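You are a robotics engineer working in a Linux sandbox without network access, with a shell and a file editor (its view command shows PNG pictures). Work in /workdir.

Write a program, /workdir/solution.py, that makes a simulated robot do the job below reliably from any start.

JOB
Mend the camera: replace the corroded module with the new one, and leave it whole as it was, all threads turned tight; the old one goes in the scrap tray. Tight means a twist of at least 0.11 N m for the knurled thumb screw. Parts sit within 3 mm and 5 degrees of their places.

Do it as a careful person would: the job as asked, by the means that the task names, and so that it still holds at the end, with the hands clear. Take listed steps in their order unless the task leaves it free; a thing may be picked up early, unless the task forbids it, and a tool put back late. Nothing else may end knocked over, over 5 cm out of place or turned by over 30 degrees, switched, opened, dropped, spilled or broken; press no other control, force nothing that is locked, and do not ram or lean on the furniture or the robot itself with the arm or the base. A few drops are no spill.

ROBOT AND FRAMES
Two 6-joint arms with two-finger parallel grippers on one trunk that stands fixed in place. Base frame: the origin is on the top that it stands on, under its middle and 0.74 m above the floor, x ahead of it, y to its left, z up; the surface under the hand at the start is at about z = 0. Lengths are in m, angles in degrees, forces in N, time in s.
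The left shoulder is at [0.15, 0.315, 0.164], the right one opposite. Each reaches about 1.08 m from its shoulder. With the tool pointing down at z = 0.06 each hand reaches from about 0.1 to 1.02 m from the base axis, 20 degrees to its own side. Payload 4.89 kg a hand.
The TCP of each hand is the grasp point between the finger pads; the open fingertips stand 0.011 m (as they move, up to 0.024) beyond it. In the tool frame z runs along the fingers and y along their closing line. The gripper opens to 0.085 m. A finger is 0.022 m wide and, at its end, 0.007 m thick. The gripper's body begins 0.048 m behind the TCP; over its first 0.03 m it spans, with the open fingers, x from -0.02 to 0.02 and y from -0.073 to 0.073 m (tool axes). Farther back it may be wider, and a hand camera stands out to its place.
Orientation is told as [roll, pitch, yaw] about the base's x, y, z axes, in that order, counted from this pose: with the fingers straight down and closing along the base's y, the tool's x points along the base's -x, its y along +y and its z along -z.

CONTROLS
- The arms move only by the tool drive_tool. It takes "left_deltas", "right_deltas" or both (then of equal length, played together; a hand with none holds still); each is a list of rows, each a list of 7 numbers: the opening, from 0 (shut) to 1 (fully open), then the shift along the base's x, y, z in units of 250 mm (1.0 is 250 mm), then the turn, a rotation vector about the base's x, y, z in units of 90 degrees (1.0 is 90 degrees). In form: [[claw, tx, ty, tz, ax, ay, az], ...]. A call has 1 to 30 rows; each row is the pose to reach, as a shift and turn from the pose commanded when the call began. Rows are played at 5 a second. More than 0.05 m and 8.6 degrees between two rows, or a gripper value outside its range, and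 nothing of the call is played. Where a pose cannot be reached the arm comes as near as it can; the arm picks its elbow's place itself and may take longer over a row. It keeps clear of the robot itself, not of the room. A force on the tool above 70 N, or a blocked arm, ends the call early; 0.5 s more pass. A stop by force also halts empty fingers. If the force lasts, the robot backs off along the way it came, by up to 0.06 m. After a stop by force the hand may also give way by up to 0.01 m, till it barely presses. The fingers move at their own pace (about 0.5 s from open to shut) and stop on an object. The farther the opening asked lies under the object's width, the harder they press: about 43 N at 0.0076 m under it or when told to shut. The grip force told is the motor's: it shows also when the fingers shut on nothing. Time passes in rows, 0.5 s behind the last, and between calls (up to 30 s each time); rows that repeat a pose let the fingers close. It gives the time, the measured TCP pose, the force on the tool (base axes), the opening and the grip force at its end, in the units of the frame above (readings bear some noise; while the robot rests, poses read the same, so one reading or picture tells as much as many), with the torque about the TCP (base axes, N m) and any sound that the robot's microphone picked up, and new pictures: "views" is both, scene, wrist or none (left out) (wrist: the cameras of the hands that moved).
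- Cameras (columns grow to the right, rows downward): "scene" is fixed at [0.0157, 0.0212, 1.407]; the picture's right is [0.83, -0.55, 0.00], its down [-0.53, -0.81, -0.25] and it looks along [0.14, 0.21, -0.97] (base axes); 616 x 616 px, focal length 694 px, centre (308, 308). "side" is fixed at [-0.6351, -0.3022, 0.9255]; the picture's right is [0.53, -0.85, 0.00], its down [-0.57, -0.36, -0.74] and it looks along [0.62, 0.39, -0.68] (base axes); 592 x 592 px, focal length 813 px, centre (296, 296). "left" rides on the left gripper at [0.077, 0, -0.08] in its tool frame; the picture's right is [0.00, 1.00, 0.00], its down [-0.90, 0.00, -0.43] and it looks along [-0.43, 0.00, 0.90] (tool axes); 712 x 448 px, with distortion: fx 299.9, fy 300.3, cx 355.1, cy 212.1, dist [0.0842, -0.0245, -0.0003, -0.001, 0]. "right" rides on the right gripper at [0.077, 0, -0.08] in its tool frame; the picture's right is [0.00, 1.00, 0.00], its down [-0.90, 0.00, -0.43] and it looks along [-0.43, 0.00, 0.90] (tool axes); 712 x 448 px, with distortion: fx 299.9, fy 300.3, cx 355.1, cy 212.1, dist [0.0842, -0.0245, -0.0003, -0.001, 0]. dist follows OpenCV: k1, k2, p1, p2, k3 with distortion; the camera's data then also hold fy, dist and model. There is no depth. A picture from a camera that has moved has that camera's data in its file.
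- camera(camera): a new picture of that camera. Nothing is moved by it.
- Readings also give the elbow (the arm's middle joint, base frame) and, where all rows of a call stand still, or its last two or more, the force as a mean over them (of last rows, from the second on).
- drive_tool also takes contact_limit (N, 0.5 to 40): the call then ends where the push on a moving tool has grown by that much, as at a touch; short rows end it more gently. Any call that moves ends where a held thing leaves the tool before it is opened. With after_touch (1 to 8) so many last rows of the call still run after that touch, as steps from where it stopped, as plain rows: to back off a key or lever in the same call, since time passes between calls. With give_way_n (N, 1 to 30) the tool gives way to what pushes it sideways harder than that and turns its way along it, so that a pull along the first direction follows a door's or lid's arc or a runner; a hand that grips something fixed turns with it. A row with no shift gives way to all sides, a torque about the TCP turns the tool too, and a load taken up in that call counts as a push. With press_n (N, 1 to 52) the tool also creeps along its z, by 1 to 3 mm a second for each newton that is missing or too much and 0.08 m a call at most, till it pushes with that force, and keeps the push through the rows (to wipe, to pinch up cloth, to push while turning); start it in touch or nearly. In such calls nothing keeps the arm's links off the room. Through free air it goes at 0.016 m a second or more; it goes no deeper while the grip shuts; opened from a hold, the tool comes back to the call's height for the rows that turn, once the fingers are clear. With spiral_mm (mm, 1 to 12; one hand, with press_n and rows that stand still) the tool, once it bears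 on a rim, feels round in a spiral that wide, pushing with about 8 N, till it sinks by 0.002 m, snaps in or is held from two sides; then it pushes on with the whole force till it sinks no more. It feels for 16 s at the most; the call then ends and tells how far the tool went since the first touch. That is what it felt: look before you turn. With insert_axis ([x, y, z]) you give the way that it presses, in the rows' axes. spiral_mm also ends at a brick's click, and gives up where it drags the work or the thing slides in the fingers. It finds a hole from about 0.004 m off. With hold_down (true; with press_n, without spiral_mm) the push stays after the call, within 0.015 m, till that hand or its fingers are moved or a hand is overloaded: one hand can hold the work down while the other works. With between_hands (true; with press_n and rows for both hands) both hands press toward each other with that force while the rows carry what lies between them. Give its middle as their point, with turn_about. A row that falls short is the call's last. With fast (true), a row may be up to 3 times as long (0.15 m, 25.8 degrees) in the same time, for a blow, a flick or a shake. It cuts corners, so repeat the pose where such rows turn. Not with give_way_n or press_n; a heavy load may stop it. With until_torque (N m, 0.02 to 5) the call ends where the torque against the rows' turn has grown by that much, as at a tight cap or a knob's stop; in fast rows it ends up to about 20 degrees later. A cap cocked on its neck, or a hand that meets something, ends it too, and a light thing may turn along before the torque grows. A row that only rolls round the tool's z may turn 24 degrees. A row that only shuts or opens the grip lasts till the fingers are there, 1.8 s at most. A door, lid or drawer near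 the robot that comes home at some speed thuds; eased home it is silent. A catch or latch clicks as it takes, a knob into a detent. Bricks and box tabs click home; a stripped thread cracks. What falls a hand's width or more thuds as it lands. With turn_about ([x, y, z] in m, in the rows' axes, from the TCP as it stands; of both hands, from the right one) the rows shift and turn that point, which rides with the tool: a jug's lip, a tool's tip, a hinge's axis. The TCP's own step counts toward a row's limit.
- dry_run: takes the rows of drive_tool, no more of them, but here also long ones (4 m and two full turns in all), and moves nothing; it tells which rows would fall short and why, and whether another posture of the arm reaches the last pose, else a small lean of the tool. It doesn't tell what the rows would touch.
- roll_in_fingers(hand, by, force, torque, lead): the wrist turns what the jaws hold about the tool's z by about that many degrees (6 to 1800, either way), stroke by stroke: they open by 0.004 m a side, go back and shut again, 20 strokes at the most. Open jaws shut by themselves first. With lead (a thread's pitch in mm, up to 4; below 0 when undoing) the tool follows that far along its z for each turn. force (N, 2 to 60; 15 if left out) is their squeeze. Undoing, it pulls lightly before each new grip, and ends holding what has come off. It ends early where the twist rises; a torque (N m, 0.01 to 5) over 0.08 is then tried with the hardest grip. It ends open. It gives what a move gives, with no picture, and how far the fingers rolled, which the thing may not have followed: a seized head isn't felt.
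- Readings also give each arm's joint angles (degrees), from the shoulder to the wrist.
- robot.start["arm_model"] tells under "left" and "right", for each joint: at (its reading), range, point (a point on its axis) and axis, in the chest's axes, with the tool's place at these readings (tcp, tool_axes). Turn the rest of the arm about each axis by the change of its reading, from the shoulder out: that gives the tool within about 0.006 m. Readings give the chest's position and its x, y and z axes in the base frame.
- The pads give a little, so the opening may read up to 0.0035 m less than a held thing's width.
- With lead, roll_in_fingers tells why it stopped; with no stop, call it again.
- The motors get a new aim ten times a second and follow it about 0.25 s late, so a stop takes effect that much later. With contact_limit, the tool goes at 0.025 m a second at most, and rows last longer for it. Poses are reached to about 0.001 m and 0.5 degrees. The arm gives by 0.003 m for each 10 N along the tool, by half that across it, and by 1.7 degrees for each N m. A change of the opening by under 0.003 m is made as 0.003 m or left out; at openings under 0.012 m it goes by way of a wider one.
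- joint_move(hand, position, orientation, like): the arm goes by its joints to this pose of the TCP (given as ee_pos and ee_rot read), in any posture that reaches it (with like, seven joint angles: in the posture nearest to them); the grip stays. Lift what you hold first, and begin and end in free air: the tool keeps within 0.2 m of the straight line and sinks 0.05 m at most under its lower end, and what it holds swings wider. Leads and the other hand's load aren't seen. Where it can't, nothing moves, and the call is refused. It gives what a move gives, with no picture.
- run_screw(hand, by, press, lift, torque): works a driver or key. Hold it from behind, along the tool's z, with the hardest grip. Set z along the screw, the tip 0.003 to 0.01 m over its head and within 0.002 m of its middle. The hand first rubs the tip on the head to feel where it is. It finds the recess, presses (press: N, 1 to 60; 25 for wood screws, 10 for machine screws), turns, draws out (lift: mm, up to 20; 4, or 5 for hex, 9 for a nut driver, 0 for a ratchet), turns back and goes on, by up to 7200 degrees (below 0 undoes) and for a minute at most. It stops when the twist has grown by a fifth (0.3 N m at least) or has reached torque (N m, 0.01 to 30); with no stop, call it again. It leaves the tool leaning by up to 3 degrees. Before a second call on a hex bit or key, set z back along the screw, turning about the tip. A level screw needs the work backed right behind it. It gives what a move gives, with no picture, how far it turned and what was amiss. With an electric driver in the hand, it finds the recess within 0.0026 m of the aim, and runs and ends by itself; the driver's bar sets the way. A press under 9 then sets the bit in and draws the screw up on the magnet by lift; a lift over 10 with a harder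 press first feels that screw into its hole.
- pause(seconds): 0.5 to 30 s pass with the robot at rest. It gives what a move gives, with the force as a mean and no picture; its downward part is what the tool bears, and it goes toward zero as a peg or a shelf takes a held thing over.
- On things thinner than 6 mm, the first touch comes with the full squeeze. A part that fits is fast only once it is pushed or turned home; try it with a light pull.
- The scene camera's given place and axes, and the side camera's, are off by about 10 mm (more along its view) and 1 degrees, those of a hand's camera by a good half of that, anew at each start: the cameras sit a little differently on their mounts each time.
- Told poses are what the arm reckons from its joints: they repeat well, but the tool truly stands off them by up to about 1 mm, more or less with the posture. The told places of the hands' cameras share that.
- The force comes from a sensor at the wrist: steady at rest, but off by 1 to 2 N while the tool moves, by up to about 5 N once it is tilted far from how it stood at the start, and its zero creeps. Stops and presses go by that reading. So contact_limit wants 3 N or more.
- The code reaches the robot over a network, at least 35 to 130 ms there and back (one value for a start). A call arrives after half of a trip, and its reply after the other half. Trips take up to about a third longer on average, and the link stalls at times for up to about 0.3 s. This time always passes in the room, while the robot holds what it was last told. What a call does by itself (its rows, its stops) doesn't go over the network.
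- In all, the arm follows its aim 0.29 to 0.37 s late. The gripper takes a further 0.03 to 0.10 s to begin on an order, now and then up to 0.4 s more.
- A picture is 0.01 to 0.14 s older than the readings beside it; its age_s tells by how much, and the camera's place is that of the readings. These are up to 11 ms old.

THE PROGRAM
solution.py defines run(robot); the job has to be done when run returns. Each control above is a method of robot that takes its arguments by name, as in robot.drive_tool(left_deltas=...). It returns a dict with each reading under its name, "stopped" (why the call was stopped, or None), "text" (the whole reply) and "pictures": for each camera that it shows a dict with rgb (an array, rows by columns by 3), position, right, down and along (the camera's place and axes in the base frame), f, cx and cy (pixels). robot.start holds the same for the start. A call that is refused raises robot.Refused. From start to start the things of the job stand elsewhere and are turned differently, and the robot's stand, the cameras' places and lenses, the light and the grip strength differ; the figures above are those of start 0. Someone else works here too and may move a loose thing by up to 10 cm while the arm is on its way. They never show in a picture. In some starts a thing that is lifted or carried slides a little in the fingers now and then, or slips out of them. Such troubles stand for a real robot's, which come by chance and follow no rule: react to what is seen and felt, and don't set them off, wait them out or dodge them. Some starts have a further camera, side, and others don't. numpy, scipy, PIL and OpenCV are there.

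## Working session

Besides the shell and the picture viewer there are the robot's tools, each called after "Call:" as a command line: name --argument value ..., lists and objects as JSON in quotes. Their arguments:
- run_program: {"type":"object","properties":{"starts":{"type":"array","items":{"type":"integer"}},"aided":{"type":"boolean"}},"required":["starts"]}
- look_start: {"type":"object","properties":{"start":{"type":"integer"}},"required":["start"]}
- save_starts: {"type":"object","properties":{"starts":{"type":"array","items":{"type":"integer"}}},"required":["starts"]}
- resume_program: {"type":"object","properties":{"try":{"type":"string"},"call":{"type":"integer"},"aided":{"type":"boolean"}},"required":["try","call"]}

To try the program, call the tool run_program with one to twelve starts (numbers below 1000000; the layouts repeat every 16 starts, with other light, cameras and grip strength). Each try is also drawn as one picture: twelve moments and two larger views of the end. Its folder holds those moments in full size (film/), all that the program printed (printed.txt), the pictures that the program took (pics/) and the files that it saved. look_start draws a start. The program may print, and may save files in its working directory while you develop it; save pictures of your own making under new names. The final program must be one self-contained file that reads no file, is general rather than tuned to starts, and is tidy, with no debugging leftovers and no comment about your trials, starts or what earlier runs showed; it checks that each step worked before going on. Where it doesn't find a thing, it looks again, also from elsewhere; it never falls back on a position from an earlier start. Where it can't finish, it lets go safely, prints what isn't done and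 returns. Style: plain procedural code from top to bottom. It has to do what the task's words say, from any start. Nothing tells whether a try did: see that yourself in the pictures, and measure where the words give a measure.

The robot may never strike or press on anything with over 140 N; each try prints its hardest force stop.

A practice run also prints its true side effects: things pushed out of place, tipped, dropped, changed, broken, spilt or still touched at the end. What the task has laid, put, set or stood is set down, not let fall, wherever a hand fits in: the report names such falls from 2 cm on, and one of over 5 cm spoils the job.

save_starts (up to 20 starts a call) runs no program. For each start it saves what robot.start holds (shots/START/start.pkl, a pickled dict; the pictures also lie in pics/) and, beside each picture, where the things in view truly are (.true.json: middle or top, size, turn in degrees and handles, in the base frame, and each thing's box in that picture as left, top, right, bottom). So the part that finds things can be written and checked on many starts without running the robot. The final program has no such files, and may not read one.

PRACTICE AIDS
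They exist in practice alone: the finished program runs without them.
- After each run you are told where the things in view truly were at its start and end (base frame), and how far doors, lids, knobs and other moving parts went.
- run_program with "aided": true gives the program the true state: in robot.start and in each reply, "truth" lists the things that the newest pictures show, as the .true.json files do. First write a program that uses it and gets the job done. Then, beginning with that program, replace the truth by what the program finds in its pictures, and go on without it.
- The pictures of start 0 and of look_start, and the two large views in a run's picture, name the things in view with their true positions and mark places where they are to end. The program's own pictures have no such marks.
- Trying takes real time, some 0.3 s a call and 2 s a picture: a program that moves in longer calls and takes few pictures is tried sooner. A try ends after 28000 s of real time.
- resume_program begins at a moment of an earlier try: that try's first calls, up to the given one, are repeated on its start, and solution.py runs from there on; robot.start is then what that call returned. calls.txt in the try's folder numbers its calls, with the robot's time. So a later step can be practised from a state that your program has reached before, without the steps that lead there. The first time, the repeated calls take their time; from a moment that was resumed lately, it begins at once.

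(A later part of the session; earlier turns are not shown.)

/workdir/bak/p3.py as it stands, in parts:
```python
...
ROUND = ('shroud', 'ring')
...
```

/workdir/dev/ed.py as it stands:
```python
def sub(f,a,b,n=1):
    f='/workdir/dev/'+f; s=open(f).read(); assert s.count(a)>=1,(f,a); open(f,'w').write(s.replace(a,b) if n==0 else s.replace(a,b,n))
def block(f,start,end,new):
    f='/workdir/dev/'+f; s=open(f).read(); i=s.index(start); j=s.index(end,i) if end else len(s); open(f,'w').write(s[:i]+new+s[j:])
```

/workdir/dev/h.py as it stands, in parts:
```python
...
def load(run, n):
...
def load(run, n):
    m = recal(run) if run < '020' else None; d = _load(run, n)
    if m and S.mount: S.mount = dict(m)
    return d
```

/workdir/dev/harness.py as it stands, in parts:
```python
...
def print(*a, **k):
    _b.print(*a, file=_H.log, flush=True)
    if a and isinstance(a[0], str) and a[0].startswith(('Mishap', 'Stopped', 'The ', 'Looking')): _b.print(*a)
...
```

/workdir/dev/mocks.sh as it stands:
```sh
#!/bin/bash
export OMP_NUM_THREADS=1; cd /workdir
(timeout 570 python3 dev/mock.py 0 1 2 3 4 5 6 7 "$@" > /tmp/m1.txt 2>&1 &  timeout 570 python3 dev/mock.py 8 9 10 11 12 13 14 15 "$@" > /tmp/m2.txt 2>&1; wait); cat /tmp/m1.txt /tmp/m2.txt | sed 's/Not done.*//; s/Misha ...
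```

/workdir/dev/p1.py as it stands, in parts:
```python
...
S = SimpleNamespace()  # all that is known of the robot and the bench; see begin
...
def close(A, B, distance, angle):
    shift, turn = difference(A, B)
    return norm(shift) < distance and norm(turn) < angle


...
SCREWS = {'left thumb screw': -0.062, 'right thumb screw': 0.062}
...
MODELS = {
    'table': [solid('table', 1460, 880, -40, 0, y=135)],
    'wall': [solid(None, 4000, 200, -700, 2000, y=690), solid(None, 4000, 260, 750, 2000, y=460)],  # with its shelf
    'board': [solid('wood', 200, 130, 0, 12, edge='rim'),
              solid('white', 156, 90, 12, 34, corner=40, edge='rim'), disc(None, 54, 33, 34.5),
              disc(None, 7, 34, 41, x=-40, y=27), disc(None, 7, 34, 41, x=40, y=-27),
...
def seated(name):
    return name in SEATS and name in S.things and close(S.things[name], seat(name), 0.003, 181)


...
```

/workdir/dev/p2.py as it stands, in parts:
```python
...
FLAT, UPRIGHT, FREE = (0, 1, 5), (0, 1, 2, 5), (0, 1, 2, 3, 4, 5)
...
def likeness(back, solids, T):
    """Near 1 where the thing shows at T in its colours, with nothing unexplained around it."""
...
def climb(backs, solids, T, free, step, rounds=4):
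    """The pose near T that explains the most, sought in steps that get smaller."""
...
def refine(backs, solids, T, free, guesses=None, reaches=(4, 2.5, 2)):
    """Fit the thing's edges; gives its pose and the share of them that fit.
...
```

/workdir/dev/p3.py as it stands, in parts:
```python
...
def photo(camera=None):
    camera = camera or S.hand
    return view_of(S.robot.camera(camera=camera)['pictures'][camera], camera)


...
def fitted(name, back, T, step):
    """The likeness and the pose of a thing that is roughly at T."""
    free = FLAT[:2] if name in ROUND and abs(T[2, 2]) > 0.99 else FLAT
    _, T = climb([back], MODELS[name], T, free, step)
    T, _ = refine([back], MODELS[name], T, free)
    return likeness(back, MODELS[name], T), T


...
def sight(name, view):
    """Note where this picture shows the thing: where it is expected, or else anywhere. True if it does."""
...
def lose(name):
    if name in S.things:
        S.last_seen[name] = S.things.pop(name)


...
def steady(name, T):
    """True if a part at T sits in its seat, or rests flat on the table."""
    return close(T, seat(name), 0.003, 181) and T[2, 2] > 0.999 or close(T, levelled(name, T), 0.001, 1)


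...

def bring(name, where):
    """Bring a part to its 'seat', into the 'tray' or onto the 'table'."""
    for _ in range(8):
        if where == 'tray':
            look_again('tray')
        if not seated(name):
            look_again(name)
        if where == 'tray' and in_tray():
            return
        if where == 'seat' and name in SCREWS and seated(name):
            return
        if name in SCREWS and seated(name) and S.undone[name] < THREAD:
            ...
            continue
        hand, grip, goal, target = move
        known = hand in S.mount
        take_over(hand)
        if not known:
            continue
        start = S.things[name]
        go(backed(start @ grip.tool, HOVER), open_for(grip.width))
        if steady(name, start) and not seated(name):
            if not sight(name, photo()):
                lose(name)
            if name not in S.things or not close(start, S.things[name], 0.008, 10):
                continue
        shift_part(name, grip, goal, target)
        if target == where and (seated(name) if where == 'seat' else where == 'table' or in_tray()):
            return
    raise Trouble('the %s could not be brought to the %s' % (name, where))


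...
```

```bash
cd /workdir; cat > /tmp/e.py <<'E'
exec(open('/workdir/dev/ed.py').read())
sub('p3.py','''    """The likeness and the pose of a thing that is roughly at T."""
    free = FLAT[:2] if name in ROUND and abs(T[2, 2]) > 0.99 else FLAT
    _, T = climb([back], MODELS[name], T, free, step)
    T, _ = refine([back], MODELS[name], T, free)
    return likeness(back, MODELS[name], T), T
''','''    """The likeness and the pose of a thing that is roughly at T. A screw mirrors too much for one picture to place."""
    if name not in SCREWS:
        free = FLAT[:2] if name in ROUND and abs(T[2, 2]) > 0.99 else FLAT
        _, T = climb([back], MODELS[name], T, free, step)
        T, _ = refine([back], MODELS[name], T, free)
    return likeness(back, MODELS[name], T), T
''')
sub('p3.py','''def bring(name, where):
    """Bring a part to its 'seat', into the 'tray' or onto the 'table'."""
    for _ in range(8):
''','''def unmoved(name):
    """True if a picture from the pose above a part shows it where it was noted."""
    start = S.things[name]
    if not sight(name, photo()):
        lose(name)
    return name in S.things and close(start, S.things[name], 0.008, 10)


def bring(name, where):
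    """Bring a part to its 'seat', into the 'tray' or onto the 'table'."""
    doubted = []
    for _ in range(8):
''')
sub('p3.py','''        if steady(name, start) and not seated(name):
            if not sight(name, photo()):
                lose(name)
            if name not in S.things or not close(start, S.things[name], 0.008, 10):
                continue
''','''        seen_twice = any(close(start, T, 0.005, 181) for T in doubted)
        if steady(name, start) and not (seated(name) or seen_twice or unmoved(name)):
            doubted.append(start)
            continue
''')
E
python3 /tmp/e.py; awk 'length>120' dev/p?.py; grep -n "FIT\|LOCATE\|Mishap\|DROP\|PLAN" runs/046_start115/log.txt | grep -i "screw" | cut -c1-220 | sed -n 1,60p
```

```text
91:  PLAN ('left thumb screw', 'table') right lean 55 w 0.016 table board xy [-52. 113.   8.] 0.4s
107:  FIT left thumb screw like 0.84 [ 272.1 -154.1    8. ] z([-0.717  0.697  0.   ]) y-134.2 moved [ 3.6 -0.8  0. ] [-0.  -0.   0.8] err [ 2.7 -0.8 -0. ] truth [0.269, -0.153, 0.008] yaw 45.0 tilt 90
140:  PLAN ('right thumb screw', 'table') right lean 45 w 0.016 table board xy [118. 113.   8.] 0.3s
156:  FIT right thumb screw like 0.81 [ 388.  -273.9    8. ] z([ 0.689 -0.725  0.   ]) y133.5 moved [-0.4 -0.7  0. ] [-0.  -0.  -1.7] err [ 0.3  0.7 -0. ] truth [0.388, -0.275, 0.008] yaw -135.0 tilt 90
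580:  FIT left thumb screw like 0.00 [ 265.5 -147.3    8. ] z([-0.708  0.706  0.   ]) y-134.9 moved [-3.  6.  0.] [0. 0. 0.] err [26.1 33.1 -0. ] truth [0.239, -0.18, 0.008] yaw -136.0 tilt 90
588:  LOCATE left thumb screw sure 0.73 [ 240.1 -179.8    9.5] z([-0.701  0.713  0.   ]) y134.5 tilt 90 board [-53.  75.  10.] err [0.7 0.6 1.5] truth [0.239, -0.18, 0.008] yaw -136.0 tilt 90 1.0s
604:  LOCATE left thumb screw sure 0.65 [ 269.  -132.7   10.8] z([ 0.064 -0.998  0.   ]) y-86.3 tilt 90 board [-65. 128.  11.] err [-6.  12.8  2.8] truth [0.275, -0.146, 0.008] yaw -135.0 tilt 90 0.9s
605:  PLAN ('left thumb screw', 'seat') right lean 90 w 0.016 stage board xy [-207.   71.    8.] 0.8s
608:  FIT left thumb screw like 0.60 [ 268.2 -132.6    8. ] z([ 0.046 -0.999  0.   ]) y2.6 moved [-0.8  0.1  0. ] [ 0. -0. -1.] err [-6.8 12.9 -0. ] truth [0.275, -0.146, 0.008] yaw -135.0 tilt 90
612:Mishap: the fingers missed the left thumb screw
622:  LOCATE left thumb screw sure 0.78 [ 274.2 -146.     8.7] z([-0.412  0.911  0.   ]) y114.3 tilt 90 board [-52. 123.   9.] err [1.  0.4 0.7] truth [0.273, -0.146, 0.008] yaw -149.0 tilt 90 0.9s
623:  PLAN ('left thumb screw', 'seat') right lean 90 w 0.016 stage board xy [-108.  113.    8.] 0.9s
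626:  FIT left thumb screw like 0.85 [ 274.4 -146.8    8. ] z([-0.499  0.866  0.   ]) y-150.1 moved [ 0.2 -0.8  0. ] [ 0.  -0.   5.6] err [ 1.2 -0.4 -0. ] truth [0.273, -0.146, 0.008] yaw -149.0 tilt 90
640:  FIT left thumb screw like 0.83 [ 229.4 -112.1    8. ] z([-0.996  0.093  0.   ]) y-95.3 moved [1.6 1.4 0. ] [-0.   0.   0.3] err [ 1.9  1.  -0. ] truth [0.227, -0.113, 0.008] yaw -95.0 tilt 90
643:  FIT left thumb screw like 0.86 [ 229.1 -111.5    8. ] z([-0.993  0.115  0.   ]) y-96.6 moved [1.3 1.9 0. ] [-0.  -0.  -0.9] err [ 1.6  1.6 -0. ] truth [0.227, -0.113, 0.008] yaw -95.0 tilt 90
644:  PLAN ('left thumb screw', 'seat') right lean 55 w 0.016 seat board xy [-62.   0.  46.] 0.1s
647:  FIT left thumb screw like 0.83 [ 229.1 -112.3    8. ] z([-0.974  0.225  0.   ]) y-103.0 moved [-0.  -0.8  0. ] [ 0.  -0.  -6.4] err [ 1.6  0.8 -0. ] truth [0.227, -0.113, 0.008] yaw -95.0 tilt 90
653:  DROP left thumb screw go 26 29 board xyz [-82.  30. 100.]
655:Mishap: the left thumb screw slipped out of the fingers
665:  LOCATE left thumb screw sure 0.66 [ 264.8 -241.8   33.1] z([ 0.751 -0.66   0.   ]) y-41.3 tilt 90 board [ 9. 48. 33.] err [-122.8   32.9   25.1] truth [0.388, -0.275, 0.008] yaw -135.0 tilt 90 1.1s
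672:  LOCATE left thumb screw sure 0.25 [ 180.7 -223.9   44.1] z([0. 0. 1.]) y-45.0 tilt 0 board [-64.   1.  44.] err [  40.7 -171.9   36.6] truth [0.14, -0.052, 0.008] yaw 101.0 tilt 90 1.1s
674:  FIT left thumb screw like 0.60 [51.5 45.8  8. ] z([0.759 0.651 0.   ]) y40.6 moved [0.2 2.9 0. ] [0.  0.  0.6] err [-88.1  98.1   0. ] truth [0.14, -0.052, 0.008] yaw 101.0 tilt 90
675:  FIT left thumb screw like 0.18 [-156.8   94.9    8. ] z([0.683 0.73  0.   ]) y46.9 moved [ 3.9 -5.7  0. ] [ 0.   0.  -0.2] err [-296.5  147.3    0. ] truth [0.14, -0.052, 0.008] yaw 101.0 tilt 90
679:  FIT left thumb screw like 0.69 [147.8 -53.6  15. ] z([ 0.  0. -1.]) y-179.3 moved [-0.2 -4.3  0. ] [0. 0. 0.] err [ 7.8 -1.6  6.5] truth [0.14, -0.052, 0.008] yaw 101.0 tilt 90
680:  FIT left thumb screw like 0.78 [148.  110.4   8. ] z([0.879 0.477 0.   ]) y28.5 moved [-2.2 -2.2  0. ] [-0.   0.  -2.2] err [  8.4 162.7   0. ] truth [0.14, -0.052, 0.008] yaw 101.0 tilt 90
681:  FIT left thumb screw like 0.68 [ 51.2 -14.3   8. ] z([0.972 0.237 0.   ]) y13.7 moved [-1.7  4.4  0. ] [-0.  -0.  -0.6] err [-88.3  37.8  -0. ] truth [0.14, -0.052, 0.008] yaw 101.0 tilt 90
682:  FIT left thumb screw like 0.66 [ 256.2 -241.8    8. ] z([ 0.799 -0.601  0.   ]) y-36.9 moved [1.8 3.3 0. ] [-0.   0.   2.7] err [-131.4   32.9   -0. ] truth [0.388, -0.275, 0.008] yaw -135.0 tilt 90
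692:  LOCATE left thumb screw sure 0.50 [143.1 116.   24.3] z([-0.24  -0.971  0.   ]) y-103.9 tilt 90 board [-330.  216.   24.] err [  3.  167.5  16.3] truth [0.14, -0.052, 0.008] yaw 101.0 tilt 90 1.5s
695:  FIT left thumb screw like 0.74 [142.  -43.3   8. ] z([-0.294 -0.956  0.   ]) y-107.1 moved [0. 0. 0.] [0. 0. 0.] err [ 1.8  8.3 -0. ] truth [0.14, -0.052, 0.008] yaw 101.0 tilt 90
696:  FIT left thumb screw like 0.59 [ 554.2 -373.4   15. ] z([ 0. -0. -1.]) y157.1 moved [0. 0. 0.] [0. 0. 0.] err [166.2 -98.4   6.5] truth [0.388, -0.275, 0.008] yaw -135.0 tilt 90
697:  FIT left thumb screw like 0.54 [ 474.4 -373.7    8. ] z([-0.138 -0.99   0.   ]) y-97.9 moved [0.5 1.6 0. ] [-0.  -0.   0.6] err [ 86.3 -99.2   0. ] truth [0.388, -0.275, 0.008] yaw -135.0 tilt 90
698:  FIT left thumb screw like 0.47 [ 566.3 -388.3    8. ] z([-0.067  0.998  0.   ]) y93.9 moved [-8.2  0.4  0. ] [ 0.   0.  13.9] err [ 178.3 -112.8   -0. ] truth [0.388, -0.275, 0.008] yaw -135.0 tilt 90
708:  LOCATE left thumb screw sure 0.83 [139.5 -51.2   9.1] z([0.979 0.204 0.   ]) y11.8 tilt 90 board [-215.   95.    9.] err [0.  0.9 1.1] truth [0.14, -0.052, 0.008] yaw 101.0 tilt 90 1.2s
709:  PLAN ('left thumb screw', 'seat') right lean 90 w 0.016 stage board xy [-207.   99.    8.] 1.1s
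712:  FIT left thumb screw like 0.78 [138.2 -51.3   8. ] z([0.979 0.204 0.   ]) y-78.2 moved [-1.3 -0.1  0. ] [-0. -0.  0.] err [-1.3  0.8 -0. ] truth [0.14, -0.052, 0.008] yaw 101.0 tilt 90
726:  FIT left thumb screw like 0.71 [148.5 -51.2   8. ] z([ 0.638 -0.77   0.   ]) y-140.4 moved [0.3 1.9 0. ] [ 0.  -0.  -2.1] err [-1.2  2.4 -0. ] truth [0.15, -0.054, 0.008] yaw 42.0 tilt 90
729:  FIT left thumb screw like 0.81 [149.  -52.2   8. ] z([ 0.661 -0.75   0.   ]) y-138.6 moved [0.8 0.9 0. ] [-0.  -0.  -0.4] err [-0.7  1.4 -0. ] truth [0.15, -0.054, 0.008] yaw 42.0 tilt 90
730:  PLAN ('left thumb screw', 'seat') right lean 45 w 0.016 seat board xy [-62.   0.  46.] 0.2s
734:  FIT left thumb screw like 0.78 [149.6 -52.5   8. ] z([ 0.714 -0.7    0.   ]) y-134.4 moved [ 0.6 -0.3  0. ] [-0.   0.   4.2] err [-0.   1.2 -0. ] truth [0.15, -0.054, 0.008] yaw 42.0 tilt 90
751:  FIT left thumb screw like 0.97 [ 188.  -209.7   46.4] z([0. 0. 1.]) y-149.8 moved [ 7.2 16.4  0. ] [0. 0. 0.] err [ 7.  16.3 -0.1] truth [0.181, -0.226, 0.047] yaw -16.0 tilt 0
758:  LOCATE left thumb screw sure 0.68 [ 181.3 -224.6   46.4] z([0. 0. 1.]) y-45.0 tilt 0 board [-63.   1.  46.] err [ 0.3  1.4 -0.1] truth [0.181, -0.226, 0.047] yaw -16.0 tilt 0 1.7s
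763:  FIT right thumb screw like 0.83 [ 388.6 -271.4    8. ] z([ 0.691 -0.723  0.   ]) y133.7 moved [0.2 1.8 0. ] [ 0.  -0.  -1.4] err [ 0.9  3.2 -0. ] truth [0.388, -0.275, 0.008] yaw -135.0 tilt 90
764:  PLAN ('right thumb screw', 'seat') right lean 45 w 0.016 seat board xy [62. -0. 46.] 0.1s
768:  FIT right thumb screw like 0.76 [ 388.  -273.4    8. ] z([ 0.734 -0.679  0.   ]) y137.2 moved [-0.6 -2.   0. ] [-0.  -0.   3.5] err [ 0.4  1.2 -0. ] truth [0.388, -0.275, 0.008] yaw -135.0 tilt 90
784:  FIT right thumb screw like 0.99 [ 268.6 -313.    46.4] z([0. 0. 1.]) y-44.8 moved [-0.2  0.6  0. ] [0. 0. 0.] err [-0.4  1.  -0.1] truth [0.269, -0.314, 0.047] yaw 104.0 tilt 0
```

```bash
cd /workdir; sed -n 576,612p runs/046_start115/log.txt | cut -c1-200; cat > /tmp/tr.py <<'E'
import pickle,glob,sys
run=sys.argv[1]; last=None
for f in sorted(glob.glob('/workdir/runs/%s/v*.pkl'%run)):
    d=pickle.load(open(f,'rb'))
    t=sorted([tuple(x['centre']) for x in d['truth'] or [] if x['name']=='knurled thumb screw'])
    if t!=last and t: print(f[-8:], '%.0f'%d['S']['reply']['t'], t); last=t
E
python3 /tmp/tr.py 046_start115 | head -50
```

```text
  STEP 13 call 445
Done: fit the cover
   c446 1006 r look_again>look_at>go 6 [0.2686, -0.1523, 0.1771] [0.1, 0.2, 134.9] F [0.6, -0.2, 0.0] Tz -0.03 w 0.0852 
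  c447 pic v075 right ['look_again', 'look_at']
  FIT left thumb screw like 0.00 [ 265.5 -147.3    8. ] z([-0.708  0.706  0.   ]) y-134.9 moved [-3.  6.  0.] [0. 0. 0.] err [26.1 33.1 -0. ] truth [0.239, -0.18, 0.008] yaw -136.0 tilt 90
   c448 1007 r examine>look_at>go 2 [0.2686, -0.1541, 0.1605] [0.0, -0.3, 134.9] F [0.5, -0.1, 0.9] Tz -0.02 w 0.0852 
  c449 pic v076 right ['examine', 'look_at']
   c450 1012 r examine>look_at>go 21 [0.2365, -0.1444, 0.1512] [-10.8, -10.3, 25.8] F [0.7, -0.1, 0.6] Tz -0.04 w 0.0852 
   c451 1015 r examine>look_at>go 9 [0.2255, -0.1411, 0.1526] [-0.4, -19.9, -14.8] F [0.9, 0.0, 1.0] Tz -0.04 w 0.0852 
  c452 pic v077 right ['examine', 'look_at']
   c453 1018 r examine>look_at>go 14 [0.2685, -0.1087, 0.1519] [0.4, -20.0, -89.8] F [-0.1, -0.4, 0.1] Tz -0.02 w 0.0852 
  c454 pic v078 right ['examine', 'look_at']
  LOCATE left thumb screw sure 0.73 [ 240.1 -179.8    9.5] z([-0.701  0.713  0.   ]) y134.5 tilt 90 board [-53.  75.  10.] err [0.7 0.6 1.5] truth [0.239, -0.18, 0.008] yaw -136.0 tilt 90 1.0s
  PLAN none
   c455 1031 r bring>rake>go 22 [0.2483, -0.1684, 0.0972] [-2.5, 1.9, 23.7] F [0.6, -0.1, -0.1] Tz -0.03 w 0.04 
   c456 1033 r bring>rake>go 5 [0.2434, -0.1762, 0.0869] [-0.1, -0.2, 44.8] F [0.7, 0.1, 0.2] Tz -0.03 w 0.04 
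   c457 1037 r bring>rake>straight 17 [0.2434, -0.176, 0.027] [-0.2, -0.2, 44.7] F [0.8, -0.4, 0.1] Tz -0.04 w 0.04 
   c458 1038 r bring>rake>set_fingers 3 [0.2436, -0.1759, 0.0272] [-0.1, 0.3, 44.7] F [1.0, 0.2, 0.0] Tz -0.03 w 0.0288 
   c459 1042 r rake>shift_by>straight 14 [0.2785, -0.14, 0.0297] [-0.1, 0.3, 44.7] F [0.3, -0.4, 0.1] Tz -0.04 w 0.0288 
   c460 1044 r bring>rake>set_fingers 3 [0.2785, -0.14, 0.0297] [-0.1, 0.3, 44.7] F [0.4, -0.2, 0.3] Tz -0.03 w 0.0408 
   c461 1046 r rake>draw_back>straight 5 [0.2785, -0.1399, 0.0901] [-0.1, 0.3, 44.7] F [0.4, 0.4, 0.2] Tz -0.04 w 0.0408 
   c462 1047 r examine>look_at>go 4 [0.275, -0.1439, 0.1594] [-0.1, 0.0, 30.2] F [0.5, -0.2, 0.0] Tz -0.04 w 0.0852 
  c463 pic v079 right ['examine', 'look_at']
   c464 1052 r examine>look_at>go 21 [0.3113, -0.1536, 0.1529] [6.8, -15.3, 142.6] F [0.1, -0.6, -0.6] Tz -0.07 w 0.0852 
   c465 1054 r examine>look_at>go 5 [0.3179, -0.1556, 0.1527] [0.1, -20.0, 164.8] F [0.1, -0.2, -0.2] Tz -0.05 w 0.0852 
  c466 pic v080 right ['examine', 'look_at']
   c467 1058 r examine>look_at>go 14 [0.2971, -0.2247, 0.1301] [-0.2, -40.2, 105.0] F [0.0, 0.0, 0.7] Tz -0.05 w 0.0852 
  c468 pic v081 right ['examine', 'look_at']
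  LOCATE left thumb screw sure 0.65 [ 269.  -132.7   10.8] z([ 0.064 -0.998  0.   ]) y-86.3 tilt 90 board [-65. 128.  11.] err [-6.  12.8  2.8] truth [0.275, -0.146, 0.008] yaw -135.0 tilt 90 0.9s
  PLAN ('left thumb screw', 'seat') right lean 90 w 0.016 stage board xy [-207.   71.    8.] 0.8s
   c469 1062 r attempt>bring>go 9 [0.2699, -0.1422, 0.0875] [0.0, 0.1, 93.8] F [0.2, 0.0, 0.0] Tz -0.03 w 0.0276 
  c470 pic v082 right ['attempt', 'bring']
  FIT left thumb screw like 0.60 [ 268.2 -132.6    8. ] z([ 0.046 -0.999  0.   ]) y2.6 moved [-0.8  0.1  0. ] [ 0. -0. -1.] err [-6.8 12.9 -0. ] truth [0.275, -0.146, 0.008] yaw -135.0 tilt 90
   c471 1064 r shift_part>pick>straight 3 [0.2685, -0.1423, 0.0492] [0.0, 0.1, 92.7] F [0.8, 0.2, 0.5] Tz -0.03 w 0.0276 
   c472 1067 r shift_part>pick>straight 9 [0.2683, -0.1421, 0.0268] [0.0, 0.1, 92.7] F [0.2, -0.4, 0.5] Tz -0.03 w 0.0276 
   c473 1068 r shift_part>pick>set_fingers 3 [0.2683, -0.1421, 0.0268] [0.0, 0.1, 92.7] F [0.4, -0.1, 0.6] Tz -0.02 w 0.02 
Mishap: the fingers missed the left thumb screw
v001.pkl 11 [(0.181, -0.226, 0.043), (0.269, -0.314, 0.043)]
v010.pkl 188 [(0.269, -0.314, 0.043), (0.269, -0.153, 0.089)]
v011.pkl 198 [(0.269, -0.314, 0.043), (0.269, -0.153, 0.008)]
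v012.pkl 302 [(0.269, -0.153, 0.008), (0.388, -0.274, 0.09)]
v013.pkl 312 [(0.269, -0.153, 0.008), (0.388, -0.275, 0.008)]
v025.pkl 465 [(0.268, -0.154, 0.008), (0.388, -0.275, 0.008)]
v031.pkl 530 [(0.239, -0.18, 0.008), (0.388, -0.275, 0.008)]
v079.pkl 1047 [(0.275, -0.146, 0.008), (0.388, -0.275, 0.008)]
v083.pkl 1074 [(0.273, -0.146, 0.008), (0.388, -0.275, 0.008)]
v087.pkl 1104 [(0.227, -0.114, 0.09), (0.388, -0.275, 0.008)]
v088.pkl 1114 [(0.227, -0.113, 0.008), (0.388, -0.275, 0.008)]
v091.pkl 1144 [(0.14, -0.052, 0.008), (0.388, -0.275, 0.008)]
v107.pkl 1254 [(0.15, -0.054, 0.09), (0.388, -0.275, 0.008)]
v108.pkl 1264 [(0.15, -0.054, 0.008), (0.388, -0.275, 0.008)]
v111.pkl 1293 [(0.181, -0.225, 0.096), (0.388, -0.275, 0.008)]
v112.pkl 1304 [(0.181, -0.226, 0.047), (0.388, -0.275, 0.008)]
v118.pkl 1350 [(0.181, -0.226, 0.047), (0.269, -0.314, 0.096)]
v119.pkl 1359 [(0.181, -0.226, 0.047), (0.269, -0.314, 0.047)]
v120.pkl 1578 [(0.181, -0.226, 0.043), (0.269, -0.314, 0.043)]
```

```bash
cd /workdir; cat dev/mk.sh dev/drops.py; W=200 dev/mocks.sh 2>&1 | tail -20 | cut -c1-200; dev/mk.sh harness.py
```

```text
#!/bin/bash
cd /workdir/dev; cat p1.py p2.py p3.py "$@" > ../solution.py; python3 -m py_compile ../solution.py && wc -l ../solution.py
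_DROPS = {'cover': 0.25, 'shroud': 0.3, 'ring': 0.3, 'old module': 0.4, 'new module': 0.3, 'left thumb screw': 0.25, 'right thumb screw': 0.25, 'most': 4}
0 OK t=790 calls=409 looks=53 cpu=27 lef:l45 rig:l45 old:l45 new:l65 new:l7 lef:l45 rig:l45 {'hit board': (226, (-0.007))}
1 OK t=798 calls=407 looks=57 cpu=31 lef:r45 rig:r45 new:r90 new:r45 new:r7 lef:r45 rig:r45 {'hit board': (229, (-0.007))}
2 OK t=1014 calls=494 looks=68 cpu=44 lef:l45 rig:l45 rin:l45 new:l55 new:l7 rin:r20 lef:l55 lef:l45 rig:l45 {'hit board': (258, (-0.007))}
3 OK t=811 calls=410 looks=57 cpu=31 lef:r45 rig:r45 new:r90e new:r45 new:r7 lef:r55 rig:r45 {'hit board': (230, (-0.007))}
4 OK t=771 calls=391 looks=53 cpu=27 lef:r45 rig:r45 new:r60 new:r7 lef:r45 rig:r45 {'hit board': (213, (-0.007))}
5 OK t=798 calls=407 looks=53 cpu=26 lef:r45 rig:r45 new:r45 new:r7 lef:r45 rig:r45 {'hit board': (222, (-0.007))}
6 OK t=810 calls=415 looks=53 cpu=28 lef:r45 rig:r45 new:r45 new:r7 lef:r45 rig:r45 {'hit board': (228, (-0.007))}
7 OK t=782 calls=390 looks=53 cpu=26 lef:r45 rig:r45 new:r60 new:r7 lef:r45 rig:r45 {'hit board': (212, (-0.007))}
8 OK t=805 calls=415 looks=57 cpu=33 lef:r45 rig:r45 new:r90e new:r45 new:r7 lef:r45 rig:r45 {'hit board': (234, (-0.007))}
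9 OK t=791 calls=396 looks=53 cpu=28 lef:r45 rig:r45 new:r55 new:r7 lef:r45 rig:r45 {'hit board': (218, (-0.007))}
10 OK t=841 calls=433 looks=60 cpu=35 lef:r45 lef:r45 rig:r45 new:r90e new:r60 new:r7 lef:r45 rig:r45 {'force': 74, 'hit board': (253, (-0.007))} M:the right arm was held up on its way
11 OK t=805 calls=412 looks=57 cpu=33 lef:l45 rig:l45 new:l90 new:l45 new:l7 lef:l45 rig:l45 {'hit board': (232, (-0.007))}
12 OK t=760 calls=390 looks=53 cpu=27 lef:l45 rig:l45 new:l60 new:l7 lef:l45 rig:l45 {'hit board': (211, (-0.007))}
13 OK t=801 calls=402 looks=57 cpu=30 lef:l45 rig:l55 new:l55 new:l7 lef:l45 rig:l55 {'hit board': (225, (-0.007))}
14 OK t=858 calls=437 looks=59 cpu=31 lef:r45 rig:r45 rig:r45 new:r60 new:r7 lef:r45 rig:r45 rig:r45 {'force': 317, 'hit board': (233, (-0.007))} M:the right arm was held up on its way M:the right arm
15 OK t=938 calls=487 looks=56 cpu=39 lef:r45 rig:r45 new:r45 lef:r45 rig:r45 {'hit board': (270, (-0.007))}
1983 ../solution.py
```

Call:
run_program --starts '[119,114,160,161,163,164,165,166,167,170,174,175]' --aided true

```text
start 119: the program ran to its end; ended at 928 s after 415 calls; force stops 0; side effects: none; picture: runs/047_start119/film.png
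truly, at the start (base frame, m): infrared lamp ring middle [0.225, -0.27, 0.053], turned -45.0 degrees; lens shroud middle [0.225, -0.27, 0.046], turned -45.0 degrees; dome cover middle [0.225, -0.27, 0.062], turned -45.0 degrees; new module middle [0.175, -0.393, 0.015], turned -48.0 degrees; knurled thumb screw middle [0.181, -0.226, 0.043], turned -45.0 degrees; knurled thumb screw middle [0.269, -0.314, 0.043], turned -45.0 degrees; corroded module middle [0.225, -0.27, 0.045], turned -45.0 degrees; scrap top [0.449, -0.314, 0.004], turned -51.0 degrees; leaflet middle [0.518, -0.085, 0.133], turned -48.0 degrees; scrap tray middle [0.449, -0.314, 0.013], turned -51.0 degrees
truly, at the end (base frame, m): infrared lamp ring middle [0.225, -0.271, 0.053], turned -45.0 degrees; lens shroud middle [0.225, -0.27, 0.046], turned -44.0 degrees; dome cover middle [0.225, -0.27, 0.062], turned -45.0 degrees; new module middle [0.225, -0.27, 0.045], turned 135.0 degrees; knurled thumb screw middle [0.181, -0.226, 0.043], turned 66.0 degrees; knurled thumb screw middle [0.269, -0.314, 0.043], turned 100.0 degrees; corroded module middle [0.448, -0.314, 0.025], turned -15.0 degrees; scrap top [0.45, -0.314, 0.004], turned -51.0 degrees; scrap tray middle [0.45, -0.314, 0.013], turned -51.0 degrees; leaflet middle [0.518, -0.085, 0.133], turned -48.0 degrees
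The right thumb screw is tightened to 0.18 N m.
The left thumb screw is tightened to 0.16 N m.
The camera is mended.

start 114: the program ran to its end; ended at 1055 s after 474 calls; force stops 0; side effects: none; picture: runs/047_start114/film.png
truly, at the start (base frame, m): infrared lamp ring middle [0.118, 0.2, 0.053], turned -90.0 degrees; lens shroud middle [0.118, 0.2, 0.046], turned -90.0 degrees; dome cover middle [0.118, 0.2, 0.062], turned -90.0 degrees; new module middle [-0.049, 0.156, 0.015], turned -163.0 degrees; knurled thumb screw middle [0.118, 0.262, 0.043], turned -90.0 degrees; knurled thumb screw middle [0.118, 0.138, 0.043], turned -90.0 degrees; corroded module middle [0.118, 0.2, 0.045], turned -90.0 degrees; scrap top [0.221, -0.018, 0.004], turned -16.0 degrees; leaflet middle [0.353, 0.314, 0.133], turned -70.0 degrees
truly, at the end (base frame, m): infrared lamp ring middle [0.118, 0.2, 0.053], turned -90.0 degrees; lens shroud middle [0.118, 0.2, 0.046], turned -90.0 degrees; dome cover middle [0.118, 0.2, 0.062], turned -90.0 degrees; new module middle [0.118, 0.2, 0.045], turned -90.0 degrees; knurled thumb screw middle [0.118, 0.262, 0.043], turned 26.0 degrees; knurled thumb screw middle [0.118, 0.138, 0.043], turned 45.0 degrees; corroded module middle [0.222, -0.018, 0.025], turned -90.0 degrees; scrap top [0.221, -0.018, 0.004], turned -16.0 degrees; scrap tray middle [0.221, -0.018, 0.013], turned -16.0 degrees; leaflet middle [0.353, 0.314, 0.133], turned -70.0 degrees
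The right thumb screw is tightened to 0.16 N m.
The left thumb screw is tightened to 0.19 N m.
The camera is mended.

start 160: the program ran to its end; ended at 868 s after 409 calls; force stops 0; side effects: none; picture: runs/047_start160/film.png
truly, at the start (base frame, m): infrared lamp ring middle [0.154, 0.199, 0.053], turned -135.0 degrees; lens shroud middle [0.154, 0.199, 0.046], turned -135.0 degrees; dome cover middle [0.154, 0.199, 0.062], turned -135.0 degrees; new module middle [0.107, 0.282, 0.015], turned -72.0 degrees; knurled thumb screw middle [0.198, 0.243, 0.043], turned -135.0 degrees; knurled thumb screw middle [0.11, 0.156, 0.043], turned -135.0 degrees; corroded module middle [0.154, 0.199, 0.045], turned -135.0 degrees; scrap top [0.06, -0.107, 0.004], turned -136.0 degrees; leaflet middle [0.41, -0.006, 0.133], turned -128.0 degrees
truly, at the end (base frame, m): infrared lamp ring middle [0.154, 0.2, 0.053], turned -135.0 degrees; lens shroud middle [0.154, 0.2, 0.046], turned -135.0 degrees; dome cover middle [0.154, 0.199, 0.062], turned -135.0 degrees; new module middle [0.154, 0.199, 0.045], turned -135.0 degrees; knurled thumb screw middle [0.198, 0.243, 0.043], turned -5.0 degrees; knurled thumb screw middle [0.11, 0.156, 0.043], turned -4.0 degrees; corroded module middle [0.062, -0.107, 0.025], turned -75.0 degrees; scrap top [0.06, -0.107, 0.004], turned -136.0 degrees; scrap tray middle [0.06, -0.107, 0.013], turned -136.0 degrees; leaflet middle [0.41, -0.006, 0.133], turned -128.0 degrees
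The right thumb screw is tightened to 0.20 N m.
The left thumb screw is tightened to 0.15 N m.
The camera is mended.

start 161: the program ran to its end; ended at 913 s after 437 calls; force stops 0; side effects: none; picture: runs/047_start161/film.png
truly, at the start (base frame, m): infrared lamp ring middle [0.225, -0.27, 0.053], turned -45.0 degrees; lens shroud middle [0.225, -0.27, 0.046], turned -45.0 degrees; dome cover middle [0.225, -0.27, 0.062], turned -45.0 degrees; new module middle [0.35, -0.369, 0.015], turned 146.0 degrees; knurled thumb screw middle [0.181, -0.226, 0.043], turned -45.0 degrees; knurled thumb screw middle [0.269, -0.314, 0.043], turned -45.0 degrees; corroded module middle [0.225, -0.27, 0.045], turned -45.0 degrees; scrap top [0.53, -0.409, 0.004], turned -83.0 degrees; leaflet middle [0.457, -0.058, 0.133], turned -44.0 degrees; scrap tray middle [0.53, -0.409, 0.013], turned -83.0 degrees
truly, at the end (base frame, m): infrared lamp ring middle [0.225, -0.271, 0.053], turned -45.0 degrees; lens shroud middle [0.225, -0.27, 0.046], turned -45.0 degrees; dome cover middle [0.225, -0.27, 0.062], turned -45.0 degrees; new module middle [0.224, -0.27, 0.045], turned 135.0 degrees; knurled thumb screw middle [0.181, -0.226, 0.043], turned 103.0 degrees; knurled thumb screw middle [0.269, -0.314, 0.043], turned 96.0 degrees; corroded module middle [0.53, -0.408, 0.025], turned -15.0 degrees; scrap top [0.53, -0.409, 0.004], turned -83.0 degrees; scrap tray middle [0.53, -0.409, 0.013], turned -83.0 degrees; leaflet middle [0.457, -0.058, 0.133], turned -44.0 degrees
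The right thumb screw is tightened to 0.19 N m.
The left thumb screw is tightened to 0.16 N m.
The camera is mended.

start 163: the program ran to its end; ended at 1166 s after 567 calls; force stops 0; side effects: none; picture: runs/047_start163/film.png
truly, at the start (base frame, m): infrared lamp ring middle [0.225, -0.27, 0.053], turned -45.0 degrees; lens shroud middle [0.225, -0.27, 0.046], turned -45.0 degrees; dome cover middle [0.225, -0.27, 0.062], turned -45.0 degrees; new module middle [0.185, -0.408, 0.015], turned -97.0 degrees; knurled thumb screw middle [0.181, -0.226, 0.043], turned -45.0 degrees; knurled thumb screw middle [0.269, -0.314, 0.043], turned -45.0 degrees; corroded module middle [0.225, -0.27, 0.045], turned -45.0 degrees; scrap top [0.518, -0.373, 0.004], turned -78.0 degrees; leaflet middle [0.327, -0.007, 0.133], turned -49.0 degrees; scrap tray middle [0.518, -0.373, 0.013], turned -78.0 degrees
truly, at the end (base frame, m): infrared lamp ring middle [0.223, -0.271, 0.054], turned -46.0 degrees; lens shroud middle [0.224, -0.27, 0.046], turned -48.0 degrees; dome cover middle [0.225, -0.27, 0.062], turned -45.0 degrees; new module middle [0.223, -0.27, 0.046], turned 135.0 degrees; knurled thumb screw middle [0.181, -0.226, 0.043], turned 101.0 degrees; knurled thumb screw middle [0.269, -0.314, 0.043], turned 92.0 degrees; corroded module middle [0.518, -0.373, 0.025], turned -15.0 degrees; scrap top [0.518, -0.373, 0.004], turned -78.0 degrees; scrap tray middle [0.518, -0.373, 0.013], turned -78.0 degrees; leaflet middle [0.327, -0.007, 0.133], turned -49.0 degrees
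Mishap: the shroud does not go into its place
The right thumb screw is tightened to 0.18 N m.
The left thumb screw is tightened to 0.19 N m.
The camera is mended.

start 164: the program ran to its end; ended at 949 s after 443 calls; force stops 0; side effects: none; picture: runs/047_start164/film.png
truly, at the start (base frame, m): infrared lamp ring middle [0.225, -0.27, 0.053], turned -45.0 degrees; lens shroud middle [0.225, -0.27, 0.046], turned -45.0 degrees; dome cover middle [0.225, -0.27, 0.062], turned -45.0 degrees; new module middle [0.356, -0.221, 0.015], turned 115.0 degrees; knurled thumb screw middle [0.181, -0.226, 0.043], turned -45.0 degrees; knurled thumb screw middle [0.269, -0.314, 0.043], turned -45.0 degrees; corroded module middle [0.225, -0.27, 0.045], turned -45.0 degrees; scrap top [0.462, -0.394, 0.004], turned -26.0 degrees; leaflet middle [0.469, -0.037, 0.133], turned -50.0 degrees; scrap tray middle [0.462, -0.394, 0.013], turned -26.0 degrees
truly, at the end (base frame, m): infrared lamp ring middle [0.225, -0.271, 0.053], turned -46.0 degrees; lens shroud middle [0.225, -0.27, 0.046], turned -44.0 degrees; dome cover middle [0.225, -0.27, 0.062], turned -45.0 degrees; new module middle [0.225, -0.27, 0.045], turned -44.0 degrees; knurled thumb screw middle [0.181, -0.226, 0.043], turned 105.0 degrees; knurled thumb screw middle [0.269, -0.314, 0.043], turned 86.0 degrees; corroded module middle [0.462, -0.394, 0.025], turned -45.0 degrees; scrap top [0.462, -0.394, 0.004], turned -26.0 degrees; scrap tray middle [0.462, -0.394, 0.013], turned -26.0 degrees; leaflet middle [0.469, -0.037, 0.133], turned -50.0 degrees
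Mishap: the fingers missed the ring
The right thumb screw is tightened to 0.22 N m.
The left thumb screw is tightened to 0.17 N m.
The camera is mended.

start 165: the program ran to its end; ended at 1051 s after 541 calls; force stops 0; side effects: none; picture: runs/047_start165/film.png
truly, at the start (base frame, m): infrared lamp ring middle [0.26, -0.305, 0.053], turned -45.0 degrees; lens shroud middle [0.26, -0.305, 0.046], turned -45.0 degrees; dome cover middle [0.26, -0.305, 0.062], turned -45.0 degrees; new module middle [0.151, -0.5, 0.015], turned -62.0 degrees; knurled thumb screw middle [0.216, -0.262, 0.043], turned -45.0 degrees; knurled thumb screw middle [0.304, -0.349, 0.043], turned -45.0 degrees; corroded module middle [0.26, -0.305, 0.045], turned -45.0 degrees; scrap top [0.506, -0.405, 0.004], turned -111.0 degrees; leaflet middle [0.468, -0.042, 0.133], turned -44.0 degrees; scrap tray middle [0.506, -0.405, 0.013], turned -111.0 degrees
truly, at the end (base frame, m): infrared lamp ring middle [0.26, -0.306, 0.053], turned -45.0 degrees; lens shroud middle [0.261, -0.306, 0.046], turned -45.0 degrees; dome cover middle [0.26, -0.305, 0.062], turned -45.0 degrees; new module middle [0.26, -0.306, 0.045], turned -45.0 degrees; knurled thumb screw middle [0.216, -0.262, 0.043], turned 60.0 degrees; knurled thumb screw middle [0.304, -0.349, 0.043], turned 99.0 degrees; corroded module middle [0.508, -0.405, 0.025], turned -105.0 degrees; scrap top [0.507, -0.405, 0.004], turned -111.0 degrees; scrap tray middle [0.507, -0.405, 0.013], turned -111.0 degrees; leaflet middle [0.468, -0.042, 0.133], turned -44.0 degrees
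Mishap: the new module does not go into its place
Mishap: the new module does not go into its place
The right thumb screw is tightened to 0.18 N m.
The left thumb screw is tightened to 0.17 N m.
The camera is mended.

start 166: the program ran to its end; ended at 1203 s after 571 calls; force stops 0; side effects: none; picture: runs/047_start166/film.png
truly, at the start (base frame, m): infrared lamp ring middle [0.26, -0.306, 0.053], turned -45.0 degrees; lens shroud middle [0.26, -0.306, 0.046], turned -45.0 degrees; dome cover middle [0.26, -0.306, 0.062], turned -45.0 degrees; new module middle [0.248, -0.494, 0.015], turned -58.0 degrees; knurled thumb screw middle [0.216, -0.262, 0.043], turned -45.0 degrees; knurled thumb screw middle [0.304, -0.349, 0.043], turned -45.0 degrees; corroded module middle [0.26, -0.306, 0.045], turned -45.0 degrees; scrap top [0.571, -0.441, 0.004], turned -77.0 degrees; leaflet middle [0.35, 0.017, 0.133], turned -45.0 degrees
truly, at the end (base frame, m): infrared lamp ring middle [0.26, -0.305, 0.053], turned -45.0 degrees; lens shroud middle [0.26, -0.305, 0.046], turned -45.0 degrees; dome cover middle [0.26, -0.305, 0.062], turned -45.0 degrees; new module middle [0.26, -0.305, 0.045], turned 135.0 degrees; knurled thumb screw middle [0.216, -0.262, 0.043], turned 101.0 degrees; knurled thumb screw middle [0.304, -0.349, 0.043], turned 85.0 degrees; corroded module middle [0.572, -0.44, 0.025], turned -75.0 degrees; scrap top [0.571, -0.441, 0.004], turned -77.0 degrees; scrap tray middle [0.571, -0.441, 0.013], turned -77.0 degrees; leaflet middle [0.35, 0.017, 0.133], turned -45.0 degrees
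Mishap: the new module does not go into its place
The right thumb screw is tightened to 0.22 N m.
The left thumb screw is tightened to 0.18 N m.
The camera is mended.

start 167: the program ran to its end; ended at 896 s after 395 calls; force stops 0; side effects: none; picture: runs/047_start167/film.png
truly, at the start (base frame, m): infrared lamp ring middle [0.225, -0.27, 0.053], turned -45.0 degrees; lens shroud middle [0.225, -0.27, 0.046], turned -45.0 degrees; dome cover middle [0.225, -0.27, 0.062], turned -45.0 degrees; new module middle [0.176, -0.393, 0.015], turned -48.0 degrees; knurled thumb screw middle [0.181, -0.226, 0.043], turned -45.0 degrees; knurled thumb screw middle [0.269, -0.314, 0.043], turned -45.0 degrees; corroded module middle [0.225, -0.27, 0.045], turned -45.0 degrees; scrap top [0.45, -0.314, 0.004], turned -51.0 degrees; leaflet middle [0.518, -0.085, 0.133], turned -48.0 degrees; scrap tray middle [0.45, -0.314, 0.013], turned -51.0 degrees
truly, at the end (base frame, m): infrared lamp ring middle [0.225, -0.27, 0.053], turned -45.0 degrees; lens shroud middle [0.225, -0.27, 0.046], turned -44.0 degrees; dome cover middle [0.225, -0.27, 0.062], turned -45.0 degrees; new module middle [0.225, -0.27, 0.045], turned -45.0 degrees; knurled thumb screw middle [0.181, -0.226, 0.043], turned 113.0 degrees; knurled thumb screw middle [0.269, -0.314, 0.043], turned 93.0 degrees; corroded module middle [0.45, -0.314, 0.025], turned -15.0 degrees; scrap top [0.45, -0.314, 0.004], turned -51.0 degrees; scrap tray middle [0.45, -0.314, 0.013], turned -51.0 degrees; leaflet middle [0.518, -0.085, 0.133], turned -48.0 degrees
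The right thumb screw is tightened to 0.17 N m.
The left thumb screw is tightened to 0.18 N m.
The camera is mended.

start 170: the program ran to its end; ended at 1042 s after 475 calls; force stops 0; side effects: none; picture: runs/047_start170/film.png
truly, at the start (base frame, m): infrared lamp ring middle [0.225, -0.27, 0.053], turned -45.0 degrees; lens shroud middle [0.225, -0.27, 0.046], turned -45.0 degrees; dome cover middle [0.225, -0.27, 0.062], turned -45.0 degrees; new module middle [0.233, -0.421, 0.015], turned 122.0 degrees; knurled thumb screw middle [0.181, -0.226, 0.043], turned -45.0 degrees; knurled thumb screw middle [0.269, -0.314, 0.043], turned -45.0 degrees; corroded module middle [0.225, -0.27, 0.045], turned -45.0 degrees; scrap top [0.445, -0.367, 0.004], turned -24.0 degrees; leaflet middle [0.315, 0.007, 0.133], turned -54.0 degrees; scrap tray middle [0.445, -0.367, 0.013], turned -24.0 degrees
truly, at the end (base frame, m): infrared lamp ring middle [0.225, -0.27, 0.053], turned -45.0 degrees; lens shroud middle [0.225, -0.27, 0.046], turned -45.0 degrees; dome cover middle [0.225, -0.27, 0.062], turned -45.0 degrees; new module middle [0.225, -0.27, 0.045], turned -45.0 degrees; knurled thumb screw middle [0.181, -0.226, 0.043], turned 109.0 degrees; knurled thumb screw middle [0.269, -0.314, 0.043], turned 91.0 degrees; corroded module middle [0.445, -0.367, 0.025], turned -45.0 degrees; scrap top [0.445, -0.367, 0.004], turned -24.0 degrees; scrap tray middle [0.445, -0.367, 0.013], turned -24.0 degrees; leaflet middle [0.315, 0.007, 0.133], turned -54.0 degrees
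The right thumb screw is tightened to 0.18 N m.
The left thumb screw is tightened to 0.18 N m.
The camera is mended.

start 174: the program ran to its end; ended at 977 s after 442 calls; force stops 0; side effects: none; picture: runs/047_start174/film.png
truly, at the start (base frame, m): infrared lamp ring middle [0.19, -0.235, 0.053], turned -45.0 degrees; lens shroud middle [0.19, -0.235, 0.046], turned -45.0 degrees; dome cover middle [0.19, -0.235, 0.062], turned -45.0 degrees; new module middle [0.259, -0.35, 0.017], turned 115.0 degrees; knurled thumb screw middle [0.146, -0.191, 0.043], turned -45.0 degrees; knurled thumb screw middle [0.233, -0.279, 0.043], turned -45.0 degrees; corroded module middle [0.19, -0.235, 0.045], turned -45.0 degrees; scrap top [0.401, -0.342, 0.004], turned -44.0 degrees; leaflet middle [0.405, 0.018, 0.133], turned -51.0 degrees; scrap tray middle [0.401, -0.342, 0.013], turned -44.0 degrees
truly, at the end (base frame, m): infrared lamp ring middle [0.19, -0.235, 0.053], turned -45.0 degrees; lens shroud middle [0.189, -0.235, 0.046], turned -45.0 degrees; dome cover middle [0.19, -0.235, 0.062], turned -45.0 degrees; new module middle [0.19, -0.235, 0.045], turned -45.0 degrees; knurled thumb screw middle [0.146, -0.191, 0.043], turned 86.0 degrees; knurled thumb screw middle [0.233, -0.279, 0.043], turned 112.0 degrees; corroded module middle [0.402, -0.341, 0.025], turned -105.0 degrees; scrap top [0.401, -0.342, 0.004], turned -44.0 degrees; scrap tray middle [0.401, -0.342, 0.013], turned -44.0 degrees; leaflet middle [0.405, 0.018, 0.133], turned -51.0 degrees
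Mishap: the right thumb screw slipped out of the fingers
The right thumb screw is tightened to 0.18 N m.
The left thumb screw is tightened to 0.19 N m.
The camera is mended.

start 175: the program ran to its end; ended at 1189 s after 571 calls; force stops 0; side effects: none; picture: runs/047_start175/film.png
truly, at the start (base frame, m): infrared lamp ring middle [0.032, -0.15, 0.053], turned 90.0 degrees; lens shroud middle [0.032, -0.15, 0.046], turned 90.0 degrees; dome cover middle [0.032, -0.15, 0.062], turned 90.0 degrees; new module middle [-0.063, 0.101, 0.015], turned 125.0 degrees; knurled thumb screw middle [0.032, -0.212, 0.043], turned 90.0 degrees; knurled thumb screw middle [0.032, -0.088, 0.043], turned 90.0 degrees; corroded module middle [0.032, -0.15, 0.045], turned 90.0 degrees; scrap top [0.206, -0.02, 0.004], turned 63.0 degrees; scrap tray middle [0.206, -0.02, 0.013], turned 63.0 degrees
truly, at the end (base frame, m): infrared lamp ring middle [0.032, -0.15, 0.053], turned 90.0 degrees; lens shroud middle [0.032, -0.15, 0.046], turned 91.0 degrees; dome cover middle [0.032, -0.15, 0.062], turned 90.0 degrees; new module middle [0.032, -0.15, 0.045], turned -90.0 degrees; knurled thumb screw middle [0.032, -0.212, 0.043], turned -171.0 degrees; knurled thumb screw middle [0.032, -0.088, 0.043], turned -70.0 degrees; corroded module middle [0.207, -0.02, 0.025], turned 60.0 degrees; scrap top [0.207, -0.02, 0.004], turned 63.0 degrees; scrap tray middle [0.207, -0.02, 0.013], turned 63.0 degrees
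The right thumb screw is tightened to 0.17 N m.
The left thumb screw is tightened to 0.19 N m.
The camera is mended.
```

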